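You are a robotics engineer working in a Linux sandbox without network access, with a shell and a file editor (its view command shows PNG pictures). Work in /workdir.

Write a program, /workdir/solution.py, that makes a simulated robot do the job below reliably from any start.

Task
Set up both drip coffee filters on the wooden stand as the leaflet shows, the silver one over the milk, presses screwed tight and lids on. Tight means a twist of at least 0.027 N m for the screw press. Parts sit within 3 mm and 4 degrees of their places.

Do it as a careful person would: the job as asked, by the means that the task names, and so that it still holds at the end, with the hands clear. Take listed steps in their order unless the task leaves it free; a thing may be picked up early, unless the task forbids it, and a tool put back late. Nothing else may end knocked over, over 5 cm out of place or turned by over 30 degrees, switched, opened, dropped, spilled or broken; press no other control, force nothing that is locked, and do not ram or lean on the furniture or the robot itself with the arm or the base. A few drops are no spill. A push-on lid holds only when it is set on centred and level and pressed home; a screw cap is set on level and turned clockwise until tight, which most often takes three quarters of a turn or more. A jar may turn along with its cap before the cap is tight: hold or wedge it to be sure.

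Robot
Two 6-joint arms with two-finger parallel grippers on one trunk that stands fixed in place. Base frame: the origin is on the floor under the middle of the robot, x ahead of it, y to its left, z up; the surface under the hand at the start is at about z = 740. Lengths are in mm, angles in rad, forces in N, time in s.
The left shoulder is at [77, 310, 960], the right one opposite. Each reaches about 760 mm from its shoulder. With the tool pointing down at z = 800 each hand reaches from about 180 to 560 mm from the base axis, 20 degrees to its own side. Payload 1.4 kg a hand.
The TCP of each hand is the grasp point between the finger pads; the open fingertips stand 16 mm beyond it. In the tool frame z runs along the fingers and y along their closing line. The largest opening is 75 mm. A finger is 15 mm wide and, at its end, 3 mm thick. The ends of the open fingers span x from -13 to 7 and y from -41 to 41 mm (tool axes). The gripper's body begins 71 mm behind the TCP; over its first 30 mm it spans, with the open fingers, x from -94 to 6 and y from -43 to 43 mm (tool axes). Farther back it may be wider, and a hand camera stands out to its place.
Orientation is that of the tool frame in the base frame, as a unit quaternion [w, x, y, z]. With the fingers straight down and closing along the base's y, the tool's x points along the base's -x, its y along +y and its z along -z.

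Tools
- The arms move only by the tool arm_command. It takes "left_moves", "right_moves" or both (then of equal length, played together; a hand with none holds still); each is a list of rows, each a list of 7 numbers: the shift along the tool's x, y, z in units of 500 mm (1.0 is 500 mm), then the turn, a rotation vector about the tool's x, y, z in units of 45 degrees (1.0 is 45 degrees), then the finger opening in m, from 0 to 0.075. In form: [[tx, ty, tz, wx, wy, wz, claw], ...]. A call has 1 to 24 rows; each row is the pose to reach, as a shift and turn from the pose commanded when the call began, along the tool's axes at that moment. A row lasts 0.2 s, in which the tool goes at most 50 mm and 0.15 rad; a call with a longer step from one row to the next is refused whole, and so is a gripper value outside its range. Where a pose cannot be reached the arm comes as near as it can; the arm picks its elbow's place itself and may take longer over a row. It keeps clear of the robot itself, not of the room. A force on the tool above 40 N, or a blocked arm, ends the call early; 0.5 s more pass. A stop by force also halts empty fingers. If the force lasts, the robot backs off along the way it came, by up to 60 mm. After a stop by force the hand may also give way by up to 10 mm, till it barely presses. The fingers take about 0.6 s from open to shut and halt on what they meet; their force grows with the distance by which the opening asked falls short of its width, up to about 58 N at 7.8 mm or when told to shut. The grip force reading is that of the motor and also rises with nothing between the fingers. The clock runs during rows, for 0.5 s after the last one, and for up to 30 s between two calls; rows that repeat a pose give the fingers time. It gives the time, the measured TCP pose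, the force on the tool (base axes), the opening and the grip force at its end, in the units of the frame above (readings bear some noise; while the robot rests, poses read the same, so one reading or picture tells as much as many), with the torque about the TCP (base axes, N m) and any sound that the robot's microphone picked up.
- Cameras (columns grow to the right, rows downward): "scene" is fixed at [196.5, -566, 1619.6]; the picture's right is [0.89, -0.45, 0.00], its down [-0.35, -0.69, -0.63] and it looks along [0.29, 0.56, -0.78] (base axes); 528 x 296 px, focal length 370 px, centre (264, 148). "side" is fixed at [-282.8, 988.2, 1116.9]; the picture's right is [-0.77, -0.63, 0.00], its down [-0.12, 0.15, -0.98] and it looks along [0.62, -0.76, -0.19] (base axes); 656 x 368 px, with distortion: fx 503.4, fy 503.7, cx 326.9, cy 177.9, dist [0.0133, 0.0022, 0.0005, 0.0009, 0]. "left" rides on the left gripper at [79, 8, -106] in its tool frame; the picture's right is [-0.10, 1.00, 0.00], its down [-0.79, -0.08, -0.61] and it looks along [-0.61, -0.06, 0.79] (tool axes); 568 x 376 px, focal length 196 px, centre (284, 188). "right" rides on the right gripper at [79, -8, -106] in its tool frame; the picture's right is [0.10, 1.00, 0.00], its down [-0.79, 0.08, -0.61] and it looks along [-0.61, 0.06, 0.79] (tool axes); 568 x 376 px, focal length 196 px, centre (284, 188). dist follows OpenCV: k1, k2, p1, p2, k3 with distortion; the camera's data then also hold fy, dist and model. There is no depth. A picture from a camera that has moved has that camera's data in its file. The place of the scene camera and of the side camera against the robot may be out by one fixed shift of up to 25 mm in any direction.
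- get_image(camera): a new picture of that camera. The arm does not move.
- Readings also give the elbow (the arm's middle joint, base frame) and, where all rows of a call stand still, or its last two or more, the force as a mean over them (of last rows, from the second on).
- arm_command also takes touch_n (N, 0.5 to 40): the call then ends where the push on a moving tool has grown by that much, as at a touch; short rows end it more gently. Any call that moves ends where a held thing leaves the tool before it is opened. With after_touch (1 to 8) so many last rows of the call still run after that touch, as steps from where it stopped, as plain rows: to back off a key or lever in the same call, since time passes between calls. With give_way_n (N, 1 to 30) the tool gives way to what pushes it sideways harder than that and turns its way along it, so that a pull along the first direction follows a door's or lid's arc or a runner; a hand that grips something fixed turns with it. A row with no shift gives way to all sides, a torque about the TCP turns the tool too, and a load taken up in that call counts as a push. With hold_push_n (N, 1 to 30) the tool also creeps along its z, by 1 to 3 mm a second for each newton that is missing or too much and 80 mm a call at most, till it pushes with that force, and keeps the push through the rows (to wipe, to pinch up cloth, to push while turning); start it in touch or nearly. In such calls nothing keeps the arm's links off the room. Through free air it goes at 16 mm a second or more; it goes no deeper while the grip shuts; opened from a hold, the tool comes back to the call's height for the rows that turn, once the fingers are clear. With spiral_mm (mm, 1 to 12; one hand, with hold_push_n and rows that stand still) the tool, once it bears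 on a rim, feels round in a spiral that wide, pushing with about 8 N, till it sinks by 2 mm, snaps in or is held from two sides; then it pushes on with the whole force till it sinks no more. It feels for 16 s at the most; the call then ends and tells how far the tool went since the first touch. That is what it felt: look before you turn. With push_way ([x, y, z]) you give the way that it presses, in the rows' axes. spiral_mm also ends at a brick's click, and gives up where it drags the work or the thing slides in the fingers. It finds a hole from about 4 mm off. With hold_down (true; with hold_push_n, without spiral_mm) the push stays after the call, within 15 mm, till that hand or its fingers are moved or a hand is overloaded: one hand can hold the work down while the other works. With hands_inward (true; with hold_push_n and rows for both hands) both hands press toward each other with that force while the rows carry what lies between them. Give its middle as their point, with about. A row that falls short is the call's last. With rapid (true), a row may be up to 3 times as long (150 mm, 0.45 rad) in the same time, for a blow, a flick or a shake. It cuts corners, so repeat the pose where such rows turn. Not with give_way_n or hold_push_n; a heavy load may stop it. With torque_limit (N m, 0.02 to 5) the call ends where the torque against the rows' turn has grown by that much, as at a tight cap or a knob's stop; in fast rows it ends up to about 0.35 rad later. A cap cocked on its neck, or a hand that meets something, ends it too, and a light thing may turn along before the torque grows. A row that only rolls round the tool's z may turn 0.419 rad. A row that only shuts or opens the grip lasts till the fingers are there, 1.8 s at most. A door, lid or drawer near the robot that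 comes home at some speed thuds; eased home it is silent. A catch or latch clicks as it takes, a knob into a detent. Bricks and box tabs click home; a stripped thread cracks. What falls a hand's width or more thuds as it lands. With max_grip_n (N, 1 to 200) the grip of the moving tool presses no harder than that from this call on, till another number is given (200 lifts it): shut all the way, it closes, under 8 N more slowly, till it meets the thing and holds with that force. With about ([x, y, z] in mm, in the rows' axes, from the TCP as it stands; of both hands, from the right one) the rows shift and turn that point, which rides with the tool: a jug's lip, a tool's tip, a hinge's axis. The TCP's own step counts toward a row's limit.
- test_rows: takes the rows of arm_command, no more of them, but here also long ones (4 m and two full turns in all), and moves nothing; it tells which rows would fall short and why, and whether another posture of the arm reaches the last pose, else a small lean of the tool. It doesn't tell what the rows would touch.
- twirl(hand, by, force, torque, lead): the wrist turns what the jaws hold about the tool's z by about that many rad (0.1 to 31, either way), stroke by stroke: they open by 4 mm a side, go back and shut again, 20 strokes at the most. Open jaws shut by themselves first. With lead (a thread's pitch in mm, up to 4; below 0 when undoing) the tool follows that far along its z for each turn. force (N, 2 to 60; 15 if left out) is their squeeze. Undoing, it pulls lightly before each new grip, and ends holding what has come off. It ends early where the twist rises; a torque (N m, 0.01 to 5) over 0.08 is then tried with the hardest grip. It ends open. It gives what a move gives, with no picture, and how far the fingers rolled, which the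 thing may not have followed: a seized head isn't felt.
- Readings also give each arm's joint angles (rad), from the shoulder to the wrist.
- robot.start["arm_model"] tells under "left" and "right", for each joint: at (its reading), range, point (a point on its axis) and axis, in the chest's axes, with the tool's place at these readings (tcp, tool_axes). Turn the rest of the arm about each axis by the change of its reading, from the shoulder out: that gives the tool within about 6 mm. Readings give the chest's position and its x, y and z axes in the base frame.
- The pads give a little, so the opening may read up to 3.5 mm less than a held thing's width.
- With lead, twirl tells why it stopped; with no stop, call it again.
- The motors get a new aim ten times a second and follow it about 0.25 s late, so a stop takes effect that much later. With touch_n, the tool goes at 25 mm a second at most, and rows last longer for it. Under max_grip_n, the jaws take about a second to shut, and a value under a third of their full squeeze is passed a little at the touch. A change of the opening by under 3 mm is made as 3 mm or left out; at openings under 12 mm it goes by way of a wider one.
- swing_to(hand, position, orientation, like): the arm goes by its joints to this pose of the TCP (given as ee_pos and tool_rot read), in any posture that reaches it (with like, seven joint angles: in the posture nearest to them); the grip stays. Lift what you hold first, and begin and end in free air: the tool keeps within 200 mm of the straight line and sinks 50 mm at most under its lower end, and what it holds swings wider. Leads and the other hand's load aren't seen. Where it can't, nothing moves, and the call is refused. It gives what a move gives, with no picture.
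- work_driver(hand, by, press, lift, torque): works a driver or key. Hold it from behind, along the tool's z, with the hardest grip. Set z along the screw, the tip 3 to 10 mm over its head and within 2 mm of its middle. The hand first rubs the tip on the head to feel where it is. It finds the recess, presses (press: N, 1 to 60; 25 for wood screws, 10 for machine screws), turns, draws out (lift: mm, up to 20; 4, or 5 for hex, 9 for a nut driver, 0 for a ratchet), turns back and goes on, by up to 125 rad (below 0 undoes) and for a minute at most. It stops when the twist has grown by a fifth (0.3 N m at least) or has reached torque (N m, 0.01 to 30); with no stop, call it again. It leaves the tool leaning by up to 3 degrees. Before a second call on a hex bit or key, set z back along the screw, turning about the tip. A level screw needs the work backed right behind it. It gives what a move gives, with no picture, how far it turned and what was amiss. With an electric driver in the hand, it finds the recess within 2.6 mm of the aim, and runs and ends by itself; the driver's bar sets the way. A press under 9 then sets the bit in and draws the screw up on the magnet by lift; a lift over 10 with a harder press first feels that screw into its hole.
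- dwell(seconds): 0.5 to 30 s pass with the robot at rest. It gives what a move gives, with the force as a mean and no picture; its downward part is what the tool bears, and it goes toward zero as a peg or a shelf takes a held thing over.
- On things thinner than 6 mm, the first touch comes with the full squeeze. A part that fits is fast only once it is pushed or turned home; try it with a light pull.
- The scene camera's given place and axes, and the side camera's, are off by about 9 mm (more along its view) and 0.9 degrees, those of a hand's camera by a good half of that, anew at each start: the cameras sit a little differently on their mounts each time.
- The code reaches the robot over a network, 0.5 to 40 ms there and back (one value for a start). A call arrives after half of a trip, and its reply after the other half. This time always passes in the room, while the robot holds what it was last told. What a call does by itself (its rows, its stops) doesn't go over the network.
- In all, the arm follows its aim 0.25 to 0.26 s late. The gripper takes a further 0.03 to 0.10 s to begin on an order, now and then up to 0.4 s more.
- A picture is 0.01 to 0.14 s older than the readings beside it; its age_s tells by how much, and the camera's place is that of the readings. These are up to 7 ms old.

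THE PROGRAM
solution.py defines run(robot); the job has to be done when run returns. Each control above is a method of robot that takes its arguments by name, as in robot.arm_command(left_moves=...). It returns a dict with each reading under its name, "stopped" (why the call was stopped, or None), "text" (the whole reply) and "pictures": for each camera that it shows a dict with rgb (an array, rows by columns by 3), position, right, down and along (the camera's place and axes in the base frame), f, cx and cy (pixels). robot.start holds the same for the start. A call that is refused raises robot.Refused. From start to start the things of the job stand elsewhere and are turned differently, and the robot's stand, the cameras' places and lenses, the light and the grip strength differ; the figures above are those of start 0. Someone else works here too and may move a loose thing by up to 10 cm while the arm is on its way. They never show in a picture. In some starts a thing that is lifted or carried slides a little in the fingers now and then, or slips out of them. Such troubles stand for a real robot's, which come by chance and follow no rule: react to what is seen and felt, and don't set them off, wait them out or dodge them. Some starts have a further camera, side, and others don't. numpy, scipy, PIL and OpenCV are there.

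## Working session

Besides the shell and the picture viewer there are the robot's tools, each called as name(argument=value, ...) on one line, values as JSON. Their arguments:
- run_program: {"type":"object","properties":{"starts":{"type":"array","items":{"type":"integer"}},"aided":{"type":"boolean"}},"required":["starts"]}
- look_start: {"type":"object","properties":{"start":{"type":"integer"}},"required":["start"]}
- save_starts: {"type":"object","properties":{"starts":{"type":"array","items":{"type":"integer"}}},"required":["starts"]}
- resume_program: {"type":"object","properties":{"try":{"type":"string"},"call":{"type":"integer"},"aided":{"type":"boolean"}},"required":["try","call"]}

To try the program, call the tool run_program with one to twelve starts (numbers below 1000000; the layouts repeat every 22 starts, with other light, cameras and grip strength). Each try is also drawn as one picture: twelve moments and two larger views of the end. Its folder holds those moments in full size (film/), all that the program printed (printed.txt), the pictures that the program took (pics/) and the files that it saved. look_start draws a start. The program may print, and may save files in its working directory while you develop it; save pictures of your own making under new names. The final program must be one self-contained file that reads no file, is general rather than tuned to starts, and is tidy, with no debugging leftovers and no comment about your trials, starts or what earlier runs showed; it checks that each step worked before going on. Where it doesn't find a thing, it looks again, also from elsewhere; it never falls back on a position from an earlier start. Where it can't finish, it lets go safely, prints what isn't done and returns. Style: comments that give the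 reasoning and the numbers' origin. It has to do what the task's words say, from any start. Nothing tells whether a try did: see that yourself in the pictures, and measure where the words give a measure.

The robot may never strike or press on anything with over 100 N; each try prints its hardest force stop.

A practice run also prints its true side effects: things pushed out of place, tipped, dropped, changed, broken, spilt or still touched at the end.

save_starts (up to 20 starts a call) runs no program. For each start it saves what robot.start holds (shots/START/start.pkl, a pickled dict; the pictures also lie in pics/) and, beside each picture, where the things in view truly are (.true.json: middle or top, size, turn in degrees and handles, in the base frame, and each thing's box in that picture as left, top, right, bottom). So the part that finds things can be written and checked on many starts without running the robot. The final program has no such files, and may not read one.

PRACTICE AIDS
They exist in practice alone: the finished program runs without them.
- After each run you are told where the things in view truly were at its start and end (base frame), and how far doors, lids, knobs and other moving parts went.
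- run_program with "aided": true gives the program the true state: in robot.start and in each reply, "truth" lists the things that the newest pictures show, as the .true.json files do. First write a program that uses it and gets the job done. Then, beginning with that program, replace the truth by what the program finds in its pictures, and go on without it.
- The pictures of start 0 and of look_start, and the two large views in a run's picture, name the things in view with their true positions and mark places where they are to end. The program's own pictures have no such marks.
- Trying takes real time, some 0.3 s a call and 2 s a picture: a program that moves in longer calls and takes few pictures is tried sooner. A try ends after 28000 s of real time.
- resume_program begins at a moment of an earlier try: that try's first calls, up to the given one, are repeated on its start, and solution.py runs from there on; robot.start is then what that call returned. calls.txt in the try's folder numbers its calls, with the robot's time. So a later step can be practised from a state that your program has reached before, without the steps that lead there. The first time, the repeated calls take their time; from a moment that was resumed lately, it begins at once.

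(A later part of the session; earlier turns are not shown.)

```bash
cd /workdir; cp -r src src_031; cat src/g_job.py
```

```text
SURVEY = np.array([(400, 330, 960, 0, 25), (380, 530, 950, 0, 22), (440, 420, 920, -25, 25), (500, 320, 920, 0, 35),
                   (430, 330, 910, 5, 10), (440, 170, 920, 30, 25), (470, 200, 920, -5, 35), (390, 140, 910, -50, 15),
                   (470, 70, 920, -10, 42), (400, 170, 940, -75, 25)])
SURVEY_SHIFTS = [(0, 0, 0, 0, 0), (-110, 20, 0, 0, -10), (-30, 40, 30, -10, -5)]
LEVELS = (GLASS, SAUCER, CHAMBER, PRESS, LID)
SQUEEZE = 22.0
AIMS = np.array([(-0.6, 0), (-2, 0), (1.2, 0), (-0.6, 1.2), (-0.6, -1.2), (3, 0), (-3.5, 0)])
PUSH = 10.0
TWIST = 0.045
SUNK = 2.0
HOLD = np.array([1.5, 1, 3, 0.01, 0.08, 0])
MOST_TURNS = 12
MOST_STEPS = 40
MOST_SETBACKS = 8


class Lost(Trouble):
    """A thing isn't where it was last seen."""


class Job:
    def __init__(self, robot):
        self.robot = robot
        self.arms = [Arm(robot, name) for name in ("left", "right")]
        self.stand, self.clutter = None, []
        self.parts = [Part(f"{colour} filter's {shape.name}", shape) for shape in LEVELS for colour in ("silver", "red")]
        for index, part in enumerate(self.parts):
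            part.side = 1 - 2 * (index % 2)
            if part.shape is not GLASS:
                part.below = self.parts[index - (4 if part.shape is LID else 2)]

    def things(self, but=None):
        return [thing for thing in (self.stand, *self.parts) if thing and thing is not but]

    def obstacles(self, part=None, at=None):
        """All that the hand must keep off, which the part in work and the stack that stands at this place are not."""
        return BODY + self.clutter + [thing for thing in self.things(part) if at is None or thing is self.stand
                                      or norm((thing.position - at)[:2]) > 30]

    def stack(self, side):
        return [part for part in self.parts if part.seated and part.side == side]

    def seat(self, part):
        recess = self.stand.recess(part.side)
        if part.below is None:
            return recess
        under = part.below.position
        aside = (recess - under) * [1, 1, 0]
        return under + aside * min(0.5, 0.5 / (norm(aside) + 1e-6)) + UP * part.shape.rise

    def look_round(self, shift):
        """Pictures of the table by both hands, from above all that stands on it."""
        lowest, views = max(part.position[2] + part.shape.height for part in self.parts) + 50, []
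        self.park()
        for arm in self.arms:
            own, arm.opening = [], OPEN
            with contextlib.suppress(self.robot.Refused):
                arm.start_afresh()
            for x, y, z, yaw, tilt in SURVEY + shift:
                pose = np.array([x, y * arm.side, max(z, lowest)]), facing(yaw * arm.side, tilt)
                if arm.reaches(pose):
                    arm.move(pose)
                    own.append(arm.look())
            arm.move(arm.rest)
            if not arm.mount_shift.any():
                own.insert(0, View(arm, self.robot.start["pictures"][arm.name], OPEN))
                fit_camera_mount(own)
            views += own
        return views

    def find_stand(self, views, hands):
        """Make sure of the stand, or else search for it. What stands on it is taken to have gone along."""
        if self.stand:
            self.stand.loosen([4, 4, 0, 0, 0, 0.02])
            fit(views, [self.stand], (4, 3, 2), self.parts, also=views)
            note("stand", round(self.stand.agreement, 2))
            if self.stand.agreement > 0.55:
                return True
        stand = calibrate(views, hands)
        if stand is None:
            return False
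        # Side 1 is the left one, or once work has begun, the one that was.
        if stand.turn[:, 0] @ (self.stand.turn[:, 0] if self.stand else [0, 1, 0]) < 0:
            stand.put(stand.position, rot(UP * np.pi) @ stand.turn, [20, 20, 0, 0, 0, 0.1])
        self.stand, self.clutter = stand, find_trug(views)
        for part in self.parts:
            if part.seated:
                part.put(self.seat(part), np.eye(3))
        return True

    def survey(self):
        """Find the stand, see what stands on it, and find all other parts. The first time, calibrate the arms too."""
        hands, shifts = [] if self.stand else self.arms, list(SURVEY_SHIFTS)
        views = self.look_round(shifts.pop(0))
        while not self.find_stand(views, hands):
            if not shifts:
                raise Trouble("the stand wasn't found")
            views += self.look_round(shifts.pop(0))
        placed = self.inspect_stacks()
        loose = [part for part in self.parts if part not in placed]
        # The recesses look like parts, so the stand is blanked out at first, and searched only if something is missing.
        missing = find_parts(views, loose, self.stand, [self.stand, *placed], self.clutter, not hands)
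        while missing and shifts:
            views += self.look_round(shifts.pop(0))
            known = [part for part in self.parts if part not in missing]
            missing = find_parts(views, missing, self.stand, known, self.clutter, True)
        # What is still missing may be hidden by a part that is taken before it.
        loose = [part for part in loose if part not in missing]
        for part in self.parts:
            part.found = part not in missing
        for part in loose:
            if part.lean < 5 and abs(part.position[2] - BOARD) < 4:
                part.put([*part.position[:2], BOARD], np.eye(3), [5, 5, 0.5, 0.002, 0.002, 0])
        fit(views, [self.stand, *loose], (3, 2), placed, also=hands + views)
        note("surveyed", self)

    def park(self, but=None):
        for arm in self.arms:
            if arm is not but and not arm.parked:
                arm.trim = np.zeros(6)
                arm.move(*route(arm, arm.rest, self.obstacles(arm.held)), speed=32)

    def travel(self, arm, goal, opening=None):
        self.park(but=arm)
        arm.trim = np.zeros(6)
        stops = route(arm, goal, self.obstacles(arm.held))
        arm.opening = arm.opening if opening is None else opening
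        arm.move(*stops, speed=22 if arm.held else 32)

    def ways(self, part, foot, axis, tilts, hover):
        """For each arm and each tilt of the hold, the strain and the yaw of having the part there."""
        obstacles = self.obstacles(part, foot)
        return {(arm, tilt): best_heading(arm, part.shape, planned_hold(part.shape, tilt), foot, axis, obstacles, hover)
                for arm in self.arms for tilt in tilts}

    def plan(self, part):
        """The arm, the tilt and the yaw to take the part with, and where to put it down if not on its seat."""
        takes = self.ways(part, part.position, part.axis, ALL_TILTS if part.lies else TILTS, 20)
        gives = self.ways(part, self.seat(part), UP, TILTS, part.shape.entry + 15)
        both = {way: takes[way][0] + 1.5 * gives[way][0] for way in gives}
        take, give, direct = (min(costs, key=costs.get) for costs in (takes, gives, both))
        note("plan", part.name, [(round(c, 1), w[0].name, w[1]) for c, w in ((both[direct], direct), (takes[take][0], take), (gives[give][0], give))])
        apart = takes[take][0] + 1.5 * gives[give][0]
        if not np.isfinite(apart):
            raise Trouble(f"the {part.name} is out of reach")
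        if both[direct] <= apart + 8:
            return *direct, takes[direct][1], None
        # Stand it where it can be taken anew. If no hold does for that, first lay it so that one does.
        takers = [way for way in sorted(takes, key=takes.get) if takes[way][0] < takes[take][0] + 12]
        options = [(way, give, [UP]) for way in takers if abs(way[1]) <= TILTS[-1]]
        options += [(way, (way[0], RIGHTING), LYING[::3]) for way in takers if part.lies]
        for way, then, axes in options:
            spot = self.free_spot(part, [(arm, planned_hold(part.shape, tilt)) for arm, tilt in (way, then)], axes, 10)
            if spot:
                return *way, takes[way][1], spot
        raise Trouble(f"there is no room to set the {part.name} down")

    def free_spot(self, part, holds, axes, most=100):
        """A foot and an axis on the bare table in front of the boards where each arm can have the part, held so."""
        places, obstacles = grid(np.arange(300, 391, 30), np.arange(-240, 241, 40), [TABLE]), self.obstacles(part)
        for obstacle in obstacles:
            places = places[obstacle.distance(places + 10 * UP) > 55]
        best, least = None, most * len(holds)
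        for place, axis in itertools.product(places, axes):
            foot, cost = part.shape.foot(place, axis), norm(place - part.position) / 200
            for arm, hold in holds:
                cost += best_heading(arm, part.shape, hold, foot, axis, obstacles, 20)[0] if cost < least else 0
            if cost < least:
                best, least = (foot, axis), cost
        note("spot", round(least, 1), best)
        return best

    def sight(self, arm, part, views, prior):
        """Look at a part that the hand is coming up to, and trim the arm's readings to match."""
        view, others = arm.look(), self.things(part)
        views.append(view)
        view.error = Unknown(2 * view.error.spread)
        view.error.value += arm.trim
        view.update()
        register(view, [part], others, [view])
        last = part.position, part.turn
        part.put(*prior, [2, 2, 1.5, 0.03, 0.03, 0])
        part.start_at(*last)
        fit(views, [part], (3, 2, 2), others, also=views)
        arm.trim = view.error.value + view.q - arm.q
        fit([view], [part], (2,), others, still=True)
        note("sight", arm, part)
        if part.agreement < (0.45 if len(views) == 1 else 0.35):
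            raise Lost(f"the {part.name} isn't where it was")

    def pick(self, arm, part, tilt, yaw):
        shape, views, prior = part.shape, [], (part.position, part.turn)
        hold, aside = planned_hold(shape, tilt), np.zeros(3)

        def grasp(shift=0):
            return stance(hold, part.position + shift, part.axis, yaw)

        self.travel(arm, backed(grasp(), 75), shape.opening)
        self.sight(arm, part, views, prior)
        arm.move(backed(grasp(), 22), speed=15)
        self.sight(arm, part, views, prior)
        for _ in range(5):
            arm.move(grasp(aside), speed=8)
            self.sight(arm, part, views, prior)
            miss = arm.pose[0] - grasp()[0]
            note("grasp miss", miss)
            if abs(miss @ part.axis) < shape.leeway[1] and norm(np.cross(miss, part.axis)) < shape.leeway[0]:
                break
            aside = np.clip(aside - 0.6 * miss, -4, 4)
            arm.move(backed(grasp(), 8), speed=8)
        else:
            raise Trouble(f"the fingers didn't come to the {part.name}")
        position, tool = arm.pose
        arm.grip(0, max_grip_n=SQUEEZE)
        note("width", arm.read("grip_width"), arm.read("gripper_force"))
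        if not arm.grips(shape):
            raise Trouble(f"the {part.name} isn't between the pads")
        arm.held = part
        arm.hold = arm.grasp = ((part.position - position) @ tool) * [1, 0, 1], part.axis @ tool
        arm.move(raised(arm.pose, 20), speed=8, lift=shape.weight)
        self.measure_hold(arm, arm.look())

    def measure_hold(self, arm, view):
        part, (foot, axis) = arm.held, arm.hold
        if not arm.grips(part.shape):
            raise Trouble(f"the {part.name} has left the hand")
        others, finds = [part.below] if part.below and part.below.seated else [], []

        def in_view(foot, axis):
            return view.position + view.tool @ foot, view.tool @ upright(axis)

        # The part may have slid or swung between the pads, so the search widens till it fits well.
        for search in ("as it was", "slid", "swung"):
            prior = in_view(*arm.grasp)
            part.put(*prior, HOLD * (3 if finds else 1), part.shape.grip_height)
            part.start_at(*in_view(foot, axis))
            if search == "slid":
                register(view, [part], others, [part], span=18)
            if search == "swung":
                moves = grid(np.arange(-0.6, 0.61, 0.05), np.arange(-6, 30, 2), np.arange(-8, 9, 2))
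                feet, axes = np.array([(PAD + turn @ (foot - PAD - axis * slide) + [ahead, 0, 0], turn @ axis)
                                       for swing, slide, ahead in moves for turn in [rot([0, swing, 0])]]).swapaxes(0, 1)
                best = likeness([view], part.shape, view.position + feet @ view.tool.T, axes @ view.tool.T, 1.2).argmax()
                part.start_at(*in_view(feet[best], axes[best]))
            fit([view], [part], (4, 3, 2, 2) if search == "as it was" else (3, 2, 2), others)
            finds.append((part.agreement - 0.03 * len(finds), part.position, part.turn))
            if part.agreement > 0.72:
                break
        part.agreement, position, turn = max(finds, key=lambda find: find[0])
        part.put(position, turn)
        note("hold", arm, part)
        if part.agreement < 0.4:
            raise Trouble(f"the {part.name} isn't to be seen in the hand")
        arm.hold = (part.position - view.position) @ view.tool, part.axis @ view.tool
        arm.grasp = arm.grasp if position is finds[0][1] else arm.hold
        view.others = [copy.copy(part)]

    def sight_stack(self, arm, view, side, extra=()):
        """Fit what stands on this side of the stand, and trim the arm's readings to match."""
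        stack = [part for part in self.stack(side) if part.shape is not PRESS]
        view.error = Unknown(2 * view.error.spread)
        view.error.value += arm.trim
        view.update()
        self.stand.loosen(np.zeros(6))
        for part in stack:
            part.loosen([1, 1, 0, 0, 0, 0])
        seen = [self.stand, *stack, *extra]
        others = [thing for thing in self.things(arm.held) if thing not in seen]
        register(view, seen, others, [view])
        if len(stack) > 1 and not extra:
            # Each part has 1.5 mm of play in the one below, and the top one's adds up.
            stack[-1].loosen([2.5, 2.5, 0, 0, 0, 0])
            register(view, stack[-1:], others + seen[:-1], stack[-1:], span=7)
        fit([view], seen, (3, 2, 2), others, also=[view])
        arm.trim = view.error.value + view.q - arm.q
        if (stack or [self.stand])[-1].agreement < 0.4:
            raise Lost(f"the {(stack or [self.stand])[-1].name} isn't where it was")
        return seen

    def sight_seat(self, arm):
        """Look at the held part and the stack under it. Gives the way from the part's foot to its seat."""
        part, view = arm.held, arm.look()
        self.measure_hold(arm, view)
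        seen = self.sight_stack(arm, view, part.side)
        part.put(view.position + view.tool @ arm.hold[0], leaning(view.tool @ arm.hold[1]))
        note("seat", arm, part, self.seat(part) - part.position, seen)
        return self.seat(part) - part.position

    def place(self, arm):
        part, shape = arm.held, arm.held.shape
        deep = shape.entry - 8 if shape is PRESS else 0
< truncated lines 294-300 >
...  return stance(arm.hold, self.seat(part) + aim + UP * height, UP, yaw)

        self.travel(arm, over(shape.entry + 26))
        self.sight_seat(arm)
        for aim in AIMS @ rot(UP * np.radians(yaw))[:, :2].T:
            arm.move(over(shape.entry + 4, aim), speed=6)
            way = self.sight_seat(arm) + aim
            for _ in range(6):
                if 1.0 < norm(way[:2]) < 5:
                    arm.nudge(part.position, way)
                    way = self.sight_seat(arm) + aim
            if norm(way[:2]) < 1.6:
                position, tool = goal = raised(arm.pose, way[2] + deep - 2.5)
                arm.move(goal, speed=4, free=False)
                felt = (arm.pose[0] - position + (arm.pose[1] - tool) @ arm.hold[0])[2] - 2.5
                way = self.sight_seat(arm)
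                note("felt", round(felt, 1))
                if max(felt, -way[2] - deep) < min(shape.entry, 8) / 2 + 0.3:
                    if deep:
                        arm.move(over(-1), speed=5, free=False)
                    return
            arm.move(raised(arm.pose, shape.entry + 10 + way[2]), speed=6)
        raise Trouble(f"the {part.name} didn't go into its seat")

    def let_go(self, arm):
        arm.lift = 0.0
        arm.grip(arm.held.shape.opening)
        arm.held = None
        arm.move(backed(arm.pose, 15), backed(arm.pose, 70), speed=12)

    def set_down(self, arm, foot, axis):
        part = arm.held
        cost, yaw = best_heading(arm, part.shape, arm.hold, foot, axis, self.obstacles(part), 20)
        if not np.isfinite(cost):
            raise Trouble(f"held as it is, the {part.name} can't be set down there")
        self.travel(arm, stance(arm.hold, foot + 25 * UP, axis, yaw))
        self.measure_hold(arm, arm.look())
        arm.move(stance(arm.hold, foot - 3 * UP, axis, yaw), speed=6, free=False)
        part.put(foot, leaning(axis))
        self.let_go(arm)

    def sits_right(self, arm, part):
        """Look at a part on its seat. Tells whether it is home; raises Lost if it isn't there at all."""
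        view = arm.look()
        part.put(self.seat(part), np.eye(3), [2, 2, 3, 0.08, 0.08, 0])
        seen = self.sight_stack(arm, view, part.side, [part])
        way = self.seat(part) - part.position
        note("seated", arm, part, way, seen)
        # A press stands loose and askew till it is screwed, and then sinks.
        rise, lean = (7, 9) if part.shape is PRESS else (3, 3.5)
        if part.agreement > part.shape.sure + 0.17 and abs(way[2]) < rise and norm(way[:2]) < 3.5 and part.lean < lean:
            part.put([*part.position[:2], self.seat(part)[2]], np.eye(3))
            return True
        if part.agreement < 0.55:
            settle_on([view], part, *poses_round(part.shape, self.seat(part) + UP * part.shape.entry / 2, LEANS), [])
            note("askew", arm, part, self.seat(part) - part.position, [part])
        if part.agreement < 0.55:
            raise Lost(f"the {part.name} isn't on its seat")
        return False

    def inspect(self, part):
        """Look at a part's seat from up to three sides. Tells whether the part is there, be it home or askew."""
        seat, obstacles, looks = self.seat(part), self.obstacles(), []
        for arm, tilt, aside in itertools.product(self.arms, (15, 30, 45), (-30, 0, 30)):
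            pose = backed(stance(planned_hold(part.shape, tilt), seat, UP, arm.bearing(seat) + aside), 75)
            cost = strain(arm, [pose], hand_balls(OPEN), obstacles) + abs(tilt - 25) / 10 + abs(aside) / 100
            looks.append((cost + arm.parked, arm, pose))
        there = part.seated = False
        for cost, arm, pose in sorted(looks, key=lambda look: look[0])[:3]:
            if np.isfinite(cost) and not part.seated:
                self.travel(arm, pose, OPEN)
                try:
                    part.seated, there = self.sits_right(arm, part), True
                    found = part.position, part.turn
                except Lost:
                    part.put(seat, np.eye(3))
        if there:
            part.put(*found)
        return there

    def inspect_stacks(self):
        """Go down each stack to the first part that is there. Gives all parts on the stand, home or askew."""
        tops = []
        for side in (1, -1):
            parts = [part for part in self.parts[::-1] if part.side == side and part.may_be_seated and not part.tight]
            tops.append(next(filter(self.inspect, parts), None))
        return [part for part in self.parts if part.seated or part in tops]

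    def set_in(self, part):
        """Bring a part to its seat, or if no hand can do that in one go, to a spot from which one can."""
        if not part.found:
            raise Lost(f"the {part.name} wasn't found")
        arm, tilt, yaw, spot = self.plan(part)
        part.may_be_seated = norm((part.position - self.seat(part))[:2]) < 30
        self.pick(arm, part, tilt, yaw)
        part.may_be_seated, part.tight = spot is None, False
        if spot is not None:
            return self.set_down(arm, *spot)
        self.place(arm)
        self.let_go(arm)
        with contextlib.suppress(Lost):
            part.seated = self.sits_right(arm, part)
        if not part.seated and not (self.inspect(part) and part.seated):
            raise Trouble(f"the {part.name} doesn't sit right")
        if part.shape is LID:
            self.centre(part)

    def sight_press(self, arm, press):
        """Look at the press in its chamber. Tells whether it is to be made out, which in the hand's shade it may not be."""
        height = press.position[2]
        press.put([*press.below.position[:2], height], np.eye(3), [0, 0, 1.5, 0, 0, 0])
        view = arm.look()
        seen = self.sight_stack(arm, view, press.side)
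        press.put([*press.below.position[:2], height], np.eye(3), [0.3, 0.3, 1.5, 0, 0, 0])
        fit([view], [press], (3, 2, 2), [press.below])
        note("press", arm, press, seen)
        if press.agreement < 0.52:
            press.put([*press.below.position[:2], height], np.eye(3))
        return press.agreement >= 0.52

    def stroke(self, arm, press, angle, push):
        """Bear down on the gripped knob and turn it. Tells whether the twist rose as at a tight thread."""
        start, firm = arm.pose, False
        arm.follow([start] * 3, lift=-push, free=False)
        try:
            arm.follow([about(start, press.position, -angle * share) for share in eased(int(angle / 7) + 3)],
                       free=False, torque_limit=TWIST)
        except Stopped as stop:
            if "torque" not in str(stop):
                raise
            firm = True
        note("stroke", arm, press, firm)
        # After a stop the hand gives way upward by some mm and takes the chamber along, so set that down again.
        ease = about(start, press.position, swung(start, arm.pose)) if firm else arm.pose
        arm.follow([ease] * 2, lift=0.0, free=False)
        return firm

    def screw(self, press):
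        obstacles = self.obstacles(press, press.position)
        options = [(*widest_stroke(arm, tilt, press.position, obstacles), tilt, arm)
                   for arm in self.arms for tilt in range(10, 51, 5)]
        angle, yaw, tilt, arm = max(options, key=lambda option: min(option[0], 150) / (1 + (option[2] / 42) ** 4))
        angle, yaw = min(angle, 150), yaw - angle / 2
        note("screw", angle, yaw, tilt, arm.name)
        if angle < 25:
            raise Trouble(f"there is no room to turn the {press.name}")

        def grasp(aside=0.0):
            return stance(planned_hold(PRESS, tilt), press.position, UP, yaw + aside)

        self.travel(arm, backed(grasp(), 40), PRESS.opening)
        seen = self.sight_press(arm, press)
        arm.move(backed(grasp(), 15), speed=10)
        if not (self.sight_press(arm, press) or seen):
            raise Lost(f"the {press.name} isn't to be seen in its chamber")
        arm.move(grasp(), speed=6)
        stops, misses, turns_made, depths = 0, 0, 0.0, []
        for _ in range(int(MOST_TURNS * 360 / angle)):
            # A short swing back would end at an unsure height, so after a stop the stroke goes on from where it is.
            left = swung(grasp(), arm.pose) + angle / 2
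            if not stops or left < max(30, 0.4 * angle):
                arm.follow([grasp(left - angle / 2 + (angle - left) * share) for share in eased(int((angle - left) / 7) + 3)])
                left = angle
            self.sight_press(arm, press)
            depths.append(self.seat(press)[2] - press.position[2])
            note("knob miss", (arm.pose[0] - grasp(left - angle / 2)[0]) @ rot(UP * np.radians(yaw + left - angle / 2)))
            arm.grip(0, max_grip_n=SQUEEZE)
            if arm.grips(PRESS):
                stops = stops + 1 if self.stroke(arm, press, left, PUSH if turns_made < 8 else 1.4 * PUSH) else 0
                turns_made += 0 if stops else left / 360
            else:
                stops, misses = 0, misses + 1
            arm.grip(PRESS.opening)
            if misses > 2:
                raise Trouble(f"the {press.name} isn't between the pads")
            press.tight = stops >= 2 and (max(depths[-3:]) > SUNK or turns_made > 3)
            if press.tight:
                break
        arm.move(backed(arm.pose, 15), backed(arm.pose, 40), speed=10)
        arm.move(backed(grasp(), 40), speed=25)
        if not press.tight:
            raise Trouble(f"the {press.name} doesn't get tight")

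    def centre(self, lid):
        """Turning and setting in drive each part to the edge of its play, up to 5 mm in all at the lid.

        Jaws that close on its knob right over the recess slide the stack back, along their closing line."""
        recess, obstacles, options = self.stand.recess(lid.side), self.obstacles(lid, lid.position), []
        for arm, aside in itertools.product(self.arms, range(-80, 81, 10)):
            poses = [stance(planned_hold(LID, tilt), [*recess[:2], lid.position[2]], UP, arm.bearing(recess) + aside)
                     for tilt in range(15, 51, 5)]
            costs = [strain(arm, [pose, backed(pose, 60)], hand_balls(LID.opening), obstacles)
                     + abs(index - 2) / 3 + abs(aside) / 60 + arm.parked for index, pose in enumerate(poses)]
            options.append((min(costs), arm, poses[np.argmin(costs)]))
        pair = min(itertools.combinations(options, 2),
                   key=lambda pair: pair[0][0] + pair[1][0] + 10 * (pair[0][2][1][:, 1] @ pair[1][2][1][:, 1]) ** 2)
        pair = sorted(pair, key=lambda option: option[1].parked)
        note("pair", [(round(o[0], 1), o[1].name, o[2][1][:, 1], o[2][1][2, 2].round(2)) for o in pair])
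        good = 0
        for cost, arm, pose in (pair * 3)[:5]:
            if good == 2 or not np.isfinite(cost):
                return
            across = pose[1][:, 1]
            self.travel(arm, backed(pose, 60), LID.opening)
            self.sight_stack(arm, arm.look(), lid.side)
            # Only the way across the line of sight is seen to 1 mm. From close by too little of the stand is in
            # view, so there it counts from the lid.
            slide = (recess - lid.position) @ across
            note("centre", arm, lid, lid.position - recess, across)
            good = good + 1 if abs(slide) < 1.0 else 0
            if good:
                continue
            arm.move(backed(pose, 15), pose, speed=10)
            for _ in range(4):
                self.sight_stack(arm, arm.look(), lid.side)
                pad = arm.pose[0] + arm.pose[1] @ PAD
                miss = (lid.position - pad) @ across + slide
                note("jaws", round(slide, 1), round(miss, 1), across, (arm.pose[0] - pose[0])[2].round(1))
                if abs(miss) < 0.7:
                    break
                arm.nudge(pad, across * miss)
            arm.grip(0, max_grip_n=SQUEEZE)
            arm.grip(LID.opening)
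            arm.move(backed(arm.pose, 15), backed(arm.pose, 60), speed=12)

    def free_hand(self, arm):
        """Set down what the hand still holds, or open it, and draw it clear."""
        part = arm.held
        if part and arm.grips(part.shape):
            arm.move(raised(arm.pose, part.shape.entry + 10), speed=8, lift=part.shape.weight)
            spot = self.free_spot(part, [(arm, arm.hold)], [UP]) or self.free_spot(part, [(arm, arm.hold)], LYING[::3])
            if spot is None:
                raise Trouble(f"there is no room to set the {part.name} down")
            self.set_down(arm, *spot)
            part.may_be_seated = False
            return
        arm.held, arm.lift = None, 0.0
        if arm.opening == 0:
            arm.grip(min(arm.read("grip_width") + 10, OPEN))
        if clearances([arm.pose], hand_balls(arm.opening), self.obstacles())[0] < 25:
            arm.move(backed(arm.pose, 15), backed(arm.pose, 50), speed=12)

    def to_do(self):
        """The parts that aren't done, in the leaflet's order. Of each pair the far one goes first, while it is free."""
        undone = [part for part in self.parts if not part.seated or part.shape is PRESS and not part.tight]
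        far = 1 if self.stand is None or self.stand.turn[0, 0] > 0 else -1
        return sorted(undone, key=lambda part: (LEVELS.index(part.shape), part.side != far))

    def work(self):
        """Take the next step till none is left. After a setback, free the hands and look at everything anew."""
        sure, setbacks = False, 0
        for _ in range(MOST_STEPS):
            try:
                if not sure:
                    for arm in self.arms:
                        self.free_hand(arm)
                    self.survey()
                    sure = True
                if not self.to_do():
                    self.inspect_stacks()
                    if self.to_do():
                        raise Trouble("a stack isn't as it was left")
                    return
                part = self.to_do()[0]
                (self.screw if part.seated else self.set_in)(part)
            except (Trouble, self.robot.Refused) as trouble:
                print(f"Setback: {trouble}.")
                note("SETBACK", trouble)
                sure, setbacks = False, setbacks + 1
                if setbacks > MOST_SETBACKS:
                    return

    def retire(self):
        for arm in self.arms:
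            for _ in range(3):
                try:
                    self.free_hand(arm)
                    self.park(but=next(other for other in self.arms if other is not arm))
                    break
                except (Trouble, self.robot.Refused) as trouble:
                    print(f"While clearing the hands: {trouble}.")


def run(robot):
    job = Job(robot)
    job.work()
    job.retire()
    for part in job.to_do():
        print(f"Not done: the {part.name} isn't {'tight' if part.seated else 'in its place'}.")
    if not job.to_do():
        print("Both filters are set up.")
```

```bash
cd /workdir; sed -n 288,304p src/g_job.py; cat src/a_geometry.py src/b_things.py
```

```text
        note("seat", arm, part, self.seat(part) - part.position, seen)
        return self.seat(part) - part.position

    def place(self, arm):
        part, shape = arm.held, arm.held.shape
        deep = shape.entry - 8 if shape is PRESS else 0
        cost, yaw = best_heading(arm, shape, arm.hold, self.seat(part), UP, self.obstacles(part, self.seat(part)),
                                 shape.entry + 15)
        if not np.isfinite(cost):
            raise Trouble(f"held as it is, the {part.name} can't be brought to its seat")

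        def over(height, aim=0):
            return stance(arm.hold, self.seat(part) + aim + UP * height, UP, yaw)

        self.travel(arm, over(shape.entry + 26))
        self.sight_seat(arm)
        for aim in AIMS @ rot(UP * np.radians(yaw))[:, :2].T:
import contextlib
import copy
import itertools
from dataclasses import dataclass

import cv2
import numpy as np

UP = np.array([0.0, 0.0, 1.0])
TABLE = 740.0
BOARD = 748.0


def rot(vector):
    return cv2.Rodrigues(np.asarray(vector, float))[0]


def rotvec(matrix):
    skew = np.array([matrix[2, 1] - matrix[1, 2], matrix[0, 2] - matrix[2, 0], matrix[1, 0] - matrix[0, 1]]) / 2
    sine = norm(skew)
    return skew if sine < 1e-9 else skew * np.arctan2(sine, (np.trace(matrix) - 1) / 2) / sine


def norm(vector):
    return np.linalg.norm(vector, axis=-1)


def unit(vector):
    return vector / (norm(vector)[..., None] + 1e-12)


def nearest_rotation(matrix):
    u, _, v = np.linalg.svd(matrix)
    return u @ v


def leaning(axis):
    """The shortest turn that takes the vertical to this axis."""
    return rot(unit(np.cross(UP, axis)) * np.arccos(np.clip(axis[2], -1, 1)))


def facing(yaw, tilt):
    """The tool pointing down, tipped forward by tilt and headed along yaw (degrees), its jaws level."""
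    return rot(UP * np.radians(yaw)) @ rot([0, -np.radians(tilt), 0]) @ np.diag([-1.0, 1.0, -1.0])


JOINTS = [0, 1, 3, 4, 5, 6]


class Chain:
    def __init__(self, start, hand):
        model, chest = start["arm_model"][hand], np.array(start["chest position"])
        self.zero = np.array(model["at"])[JOINTS]
        self.low, self.high = np.array(model["range"])[JOINTS].T
        self.points = np.array(model["point"])[JOINTS] + chest
        self.axes = unit(np.array(model["axis"])[JOINTS])
        self.tcp = np.array(model["tcp"]) + chest
        self.tool = nearest_rotation(np.array(model["tool_axes"]).T)
        # Restate the chain with the first joint at 0 and the three wrist axes square to each other.
        square = self.zero.copy()
        square[0], square[4] = 0, np.pi / 2
        self.tcp, self.tool, self.points, self.axes = self.forward(square)
        self.zero = square
        self.wrist = self.points[5] + self.axes[5] * ((self.points[4] - self.points[5]) @ self.axes[5])
        self.wrist_axes = np.array([self.axes[3], self.axes[4], np.cross(self.axes[3], self.axes[4])]).T

    def forward(self, q):
        turn, shift, points, axes = np.eye(3), np.zeros(3), [], []
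        for point, axis, angle in zip(self.points, self.axes, q - self.zero):
            points.append(turn @ point + shift)
            axes.append(turn @ axis)
            turn = turn @ rot(axis * angle)
            shift = points[-1] - turn @ point
        return turn @ self.tcp + shift, turn @ self.tool, np.array(points), np.array(axes)

    def inverse(self, position, tool, bend=(-np.inf, np.inf)):
        """The joint angles for this pose, or for the nearest one with the elbow's angle inside of bend."""
        turn = tool @ self.tool.T
        wrist = position + turn @ (self.wrist - self.tcp) - self.points[0]
        yaw = np.arctan2(wrist[1], wrist[0])
        back = rot(-UP * yaw)
        m = self.wrist_axes.T @ back @ turn @ self.wrist_axes
        pitch, swing, roll = np.arctan2(-m[1, 2], m[2, 2]), np.arcsin(m[0, 2]), np.arctan2(m[0, 1], m[0, 0])
        # Shoulder and elbow make a triangle in the arm's plane, written here as complex numbers z + ix.
        flat = lambda v: complex(v[2], v[0])
        upper, fore = flat(self.points[2] - self.points[1]), flat(self.points[3] - self.points[2])
        goal = flat(back @ wrist + self.points[0] - self.points[1])
        goal -= flat(self.wrist - self.points[3]) * np.exp(1j * pitch)
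        cosine = (abs(goal) ** 2 - abs(upper) ** 2 - abs(fore) ** 2) / (2 * abs(upper) * abs(fore))
        elbow = np.clip(np.arccos(np.clip(cosine, -1, 1)) - np.angle(fore / upper), *(bend - self.zero[2]))
        shoulder = np.angle(goal / (upper + fore * np.exp(1j * elbow)))
        return self.zero + [yaw * self.axes[0, 2], shoulder, elbow, pitch - shoulder - elbow, swing, roll]


@dataclass(eq=False)
class Shape:
    """A round part, measured up from its foot."""

    name: str
    rims: list
    walls: list
    discs: list
    height: float
    rise: float
    entry: float
    grip_height: float
    grip_width: float
    opening: float
    leeway: tuple
    weight: float = 0.3
    sure: float = 0.42
    may_lie: bool = False

    @property
    def radius(self):
        return max(wall[0] for wall in self.walls)

    def foot(self, place, axis):
        """Where the foot is when the part stands, leans or lies with its middle over this place."""
        return place - axis * [1, 1, 0] * self.height / 2 + UP * self.radius * (axis[..., 2:] < 0.5)


ALL, NEAR, FAR = 0, 1, -1
GLASS = Shape("glass", rims=[(28.2, 82, ALL), (24.6, 82, ALL), (27.5, 0.5, NEAR)], walls=[(28, 0, 82)], discs=[],
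              height=82, rise=0, entry=10, grip_height=58, grip_width=55.5, opening=70, leeway=(3, 5), weight=1.6,
              sure=0.24, may_lie=True)
SAUCER = Shape("saucer", rims=[(40, 8, FAR), (39.7, 6.4, NEAR), (27.5, 17, FAR), (29.3, 17, NEAR), (29.2, 8.3, NEAR)],
               walls=[(23.5, 0, 6), (40, 6, 8), (29.3, 8, 17)], discs=[(40, 7)],
               height=17, rise=76, entry=6, grip_height=15.5, grip_width=58.8, opening=72, leeway=(3, 2.3))
CHAMBER = Shape("chamber", rims=[(24.1, 52, ALL), (25.7, 0.4, NEAR)], walls=[(26, 0, 52)], discs=[(26, 0)],
                height=52, rise=8, entry=9, grip_height=34, grip_width=51.5, opening=65, leeway=(3, 4),
                may_lie=True)
PRESS = Shape("press", rims=[(21.8, 2, FAR), (21.8, 0, NEAR), (6.8, 33, FAR)],
              walls=[(22, 0, 2), (4.4, 2, 21), (7, 21, 33)], discs=[(22, 1), (7, 32)],
              height=33, rise=21, entry=31, grip_height=28.5, grip_width=13.8, opening=23, leeway=(2.5, 2.3))
LID = Shape("lid", rims=[(29, 7, FAR), (29, 6, NEAR), (6.2, 24.6, FAR), (6.4, 13.3, NEAR)],
            walls=[(22.5, 0, 6), (29, 6, 7), (6.5, 13, 25)], discs=[(28.6, 6.5), (18, 10), (6.5, 24)],
            height=25, rise=46, entry=6, grip_height=21.5, grip_width=12.8, opening=30, leeway=(2.5, 2.3))

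STAND_HALF = np.array([115.0, 60.0])
STAND_TOP = 761.0
RECESS_FLOOR = 751.0
RECESS_RADIUS = 29.4
RECESS_AT = 60.0


class Unknown:
    """Numbers that the pictures refine: how far they now lie from their prior, and how far they may."""

    def __init__(self, spread):
        self.spread = np.array(spread, float)
        self.value = np.zeros(len(self.spread))


class Thing:
    def __init__(self, position, turn):
        self.put(position, turn)

    def put(self, position, turn, spread=np.zeros(6), pivot=0.0):
        """Take this pose as the prior. It may shift along and turn round its own axes, about a point pivot mm up."""
        self.prior, self.axes, self.pivot, self.error = (np.array(position, float), turn), turn, pivot, Unknown(spread)

    def start_at(self, position, turn):
        """Let the next fit begin at this pose, though it is still drawn toward the prior."""
        shift = position - self.prior[0] + (turn - self.prior[1])[:, 2] * self.pivot
        value = np.concatenate([shift @ self.axes, rotvec(turn @ self.prior[1].T) @ self.axes])
        self.error.value = value * (self.error.spread > 0)

    def loosen(self, spread):
        self.put(self.position, self.turn, spread)

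    @property
    def position(self):
        swung = (self.prior[1] - self.turn)[:, 2] * self.pivot if self.pivot else 0
        return self.prior[0] + self.axes @ self.error.value[:3] + swung

    @property
    def turn(self):
        return rot(self.axes @ self.error.value[3:]) @ self.prior[1]

    def twists(self):
        return np.vstack([slides(self.axes.T), turns(self.position + self.turn[:, 2] * self.pivot, self.axes.T)])


def slides(directions):
    return np.hstack([directions, np.zeros_like(directions)])


def turns(points, directions):
    return np.hstack([np.cross(points, directions), directions])


def line(start, end, count):
    share = (np.arange(count) + 0.5)[:, None] / count
    return np.hstack([start + share * np.subtract(end, start), np.tile(unit(np.subtract(end, start)), (count, 1))])


def arc(radius, height, start, end, count):
    angle = start + (end - start) * (np.arange(count) + 0.5) / count
    c, s, zero = np.cos(angle), np.sin(angle), np.zeros(count)
    return np.array([radius * c, radius * s, zero + height, -s, c, zero]).T


def outline(shape, distance, step):
    """Points and tangents of the edges seen from this distance along x, one every step mm."""
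    pieces = []
    for radius, height, side in shape.rims:
        graze = np.arccos(radius / max(distance, radius))
        start, end = {ALL: (0, 2 * np.pi), NEAR: (-graze, graze), FAR: (graze, 2 * np.pi - graze)}[side]
        pieces.append(arc(radius, height, start, end, int(np.ceil(radius * (end - start) / step))))
    for radius, low, high in shape.walls:
        if high - low > 7:
            x = radius ** 2 / max(distance, radius)
            for y in np.sqrt(radius ** 2 - x ** 2) * np.array([1, -1]):
                pieces.append(line([x, y, low], [x, y, high], int(np.ceil((high - low) / step))))
    return pieces


def toward(eye, position, axis):
    """Axes with z along the part's axis and x toward the eye, and the eye's distance from that axis."""
    across = np.cross(axis, eye - position)
    y = unit(across)
    return np.stack([np.cross(y, axis), y, axis + 0 * y], -1), norm(across)


def beyond(a, b):
    """The distance from a square corner, from the distances outside of its two faces; below 0 inside."""
    return np.hypot(np.maximum(a, 0), np.maximum(b, 0)) + np.minimum(np.maximum(a, b), 0)


class Part(Thing):
    def __init__(self, name, shape, position=np.zeros(3), axis=UP):
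        super().__init__(position, leaning(axis))
        self.name, self.shape = name, shape
        self.below = None
        self.found = self.may_be_seated = self.seated = self.tight = False

    @property
    def axis(self):
        return self.turn[:, 2]

    @property
    def lean(self):
        return np.degrees(np.arccos(min(self.axis[2], 1)))

    @property
    def lies(self):
        return self.lean > 60

    @property
    def middle(self):
        return self.position + self.axis * self.shape.height / 2

    def edges(self, eye, step):
        frame, distance = toward(eye, self.position, self.axis)
        local = np.vstack(outline(self.shape, distance, step))
        return self.position + local[:, :3] @ frame.T, local[:, 3:] @ frame.T

    def distance(self, points):
        local = (points - self.position) @ self.turn
        out, up = norm(local[..., :2]), local[..., 2]
        return np.min([beyond(out - radius, np.maximum(low - up, up - high)) for radius, low, high in self.shape.walls], 0)

    def may_hide(self, eye, thing):
        aside = norm(np.cross(unit(thing.position - eye), self.position - eye))
        return self.shape is not GLASS and (aside < 130 or isinstance(thing, Stand))

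    def hides(self, eye, points):
        hidden = np.zeros(len(points), bool)
        start, way = (points - self.position) @ self.turn, unit(eye - points) @ self.turn
        for radius, height in self.shape.discs:
            far = (height - start[:, 2]) / (way[:, 2] + 1e-9)
            hidden |= (far > 1) & (norm(start[:, :2] + far[:, None] * way[:, :2]) < radius - 0.5)
        a, b = (way[:, :2] ** 2).sum(1), (start[:, :2] * way[:, :2]).sum(1)
        for radius, low, high in self.shape.walls:
            square = b ** 2 - a * ((start[:, :2] ** 2).sum(1) - (radius - 0.3) ** 2)
            for sign in (1, -1):
                far = (sign * np.sqrt(abs(square)) - b) / a
                height = start[:, 2] + far * way[:, 2]
                hidden |= (square > 0) & (far > 1) & (height > low) & (height < high) & (far < norm(eye - points))
        return hidden


class Box(Thing):
    def __init__(self, centre, yaw, half, top):
        super().__init__([*centre, TABLE], rot(UP * yaw))
        self.half, self.top = np.array(half), top

    def distance(self, points):
        outside = abs((points - self.position) @ self.turn)[..., :2] - self.half
        return beyond(beyond(outside[..., 0], outside[..., 1]), points[..., 2] - self.top)


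BODY = [Box([0, 0], 0, [155, 480], 915), Box([0, 0], 0, [125, 130], 1500)]


class Trug(Box):
    def edges(self, eye, step):
        """The straight parts of the rim, between its rounded corners."""
        corners = np.column_stack([self.half * [[1, 1], [-1, 1], [-1, -1], [1, -1]], [self.top - TABLE] * 4])
        local = np.vstack([line(0.9 * a + 0.1 * b, 0.1 * a + 0.9 * b, 25) for a, b in zip(corners, np.roll(corners, -1, 0))])
        return self.position + local[:, :3] @ self.turn.T, local[:, 3:] @ self.turn.T

    def may_hide(self, eye, thing):
        return False


class Stand(Box):
    name = "stand"

    def __init__(self, centre, yaw):
        super().__init__(centre, yaw, STAND_HALF, STAND_TOP)

    def recess(self, side):
        return self.position + self.turn @ [side * RECESS_AT, 0, RECESS_FLOOR - TABLE]

    def edges(self, eye, step):
        eye, top = (eye - self.position) @ self.turn, STAND_TOP - TABLE
        corners = STAND_HALF * [[1, 1], [-1, 1], [-1, -1], [1, -1]]
        pieces = [arc(RECESS_RADIUS, top, 0, 2 * np.pi, int(185 / step)) + [x, 0, 0, 0, 0, 0]
                  for x in (RECESS_AT, -RECESS_AT)]
        for a, b in zip(corners, np.roll(corners, -1, 0)):
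            seen = (eye[:2] - a) @ unit(a + b) > 0
            for height in (top, 1.2) if seen else (top,):
                pieces.append(line([*a, height], [*b, height], int(norm(b - a) / step / 2)))
        local = np.vstack(pieces)
        return self.position + local[:, :3] @ self.turn.T, local[:, 3:] @ self.turn.T

    def may_hide(self, eye, thing):
        return thing is not self

    def hides(self, eye, points):
        local = (points - self.position) @ self.turn
        return (abs(local[:, :2]) < STAND_HALF - 1).all(1) & (local[:, 2] < STAND_TOP - TABLE - 0.5)


# One finger in the tool frame, y counted from its inner face.
FINGER_BACK = np.array([[6.5, 2.2, 13.5], [6.5, 7.1, -12.5], [6.5, 24.0, -52.0]])
FINGER_FACE = np.array([[-6.0, 0, 11.5], [-14.0, 0, 3.0], [-26.0, 0, -14.5]])
FINGER_HULL = np.array([[7, 0, 16], [7, 3, 16], [-8, 0, 16], [-8, 3, 16], [7, 8, -13], [7, 0, -62], [7, 27, -62],
                        [-62, 0, -62], [-62, 27, -62]], float)
PALM_HULL = np.array([[x, y, z] for x in (7, -94) for y in (-62, 62) for z in (-58, -130)], float)


def on_finger(points, side, opening):
    return (points + [0, opening / 2, 0]) * [1, side, 1]


def finger_edges(opening):
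    pieces = []
    for side in (1, -1):
        for corners in (FINGER_BACK, FINGER_FACE):
            corners = on_finger(corners, side, opening)
            pieces += [line(a, b, int(norm(b - a) / 3)) for a, b in zip(corners, corners[1:])]
    return np.vstack(pieces)


def grid(*steps):
    return np.stack(np.meshgrid(*steps, indexing="ij"), -1).reshape(-1, len(steps))


def hand_balls(opening):
    """The hand as balls in the tool frame, one row of x, y, z and radius each."""
    finger = [[x, y, z, 0] for z in (16, 8, 0, -8, -16, -26, -36, -47, -58)
              for x in np.linspace(7, np.interp(z, [-58, 16], [-60, -8]), 3)
              for y in (opening / 2, opening / 2 + np.interp(z, [-58, -13, 16], [26, 7.5, 3]))]
    rack = grid([-3, -30, -56, -83], [0, 25, opening / 2 + 22], [-72, -92], [11])
    half = np.vstack([finger, rack])
    body = grid([-44], [0], [-115, -150, -190, -230], [48])
    camera = [[30, 0, -125, 12], [55, 0, -122, 12], [85, 5, -113, 19], [85, -5, -113, 19]]
    return np.vstack([half, half * [1, -1, 1, 1], body, camera])
```

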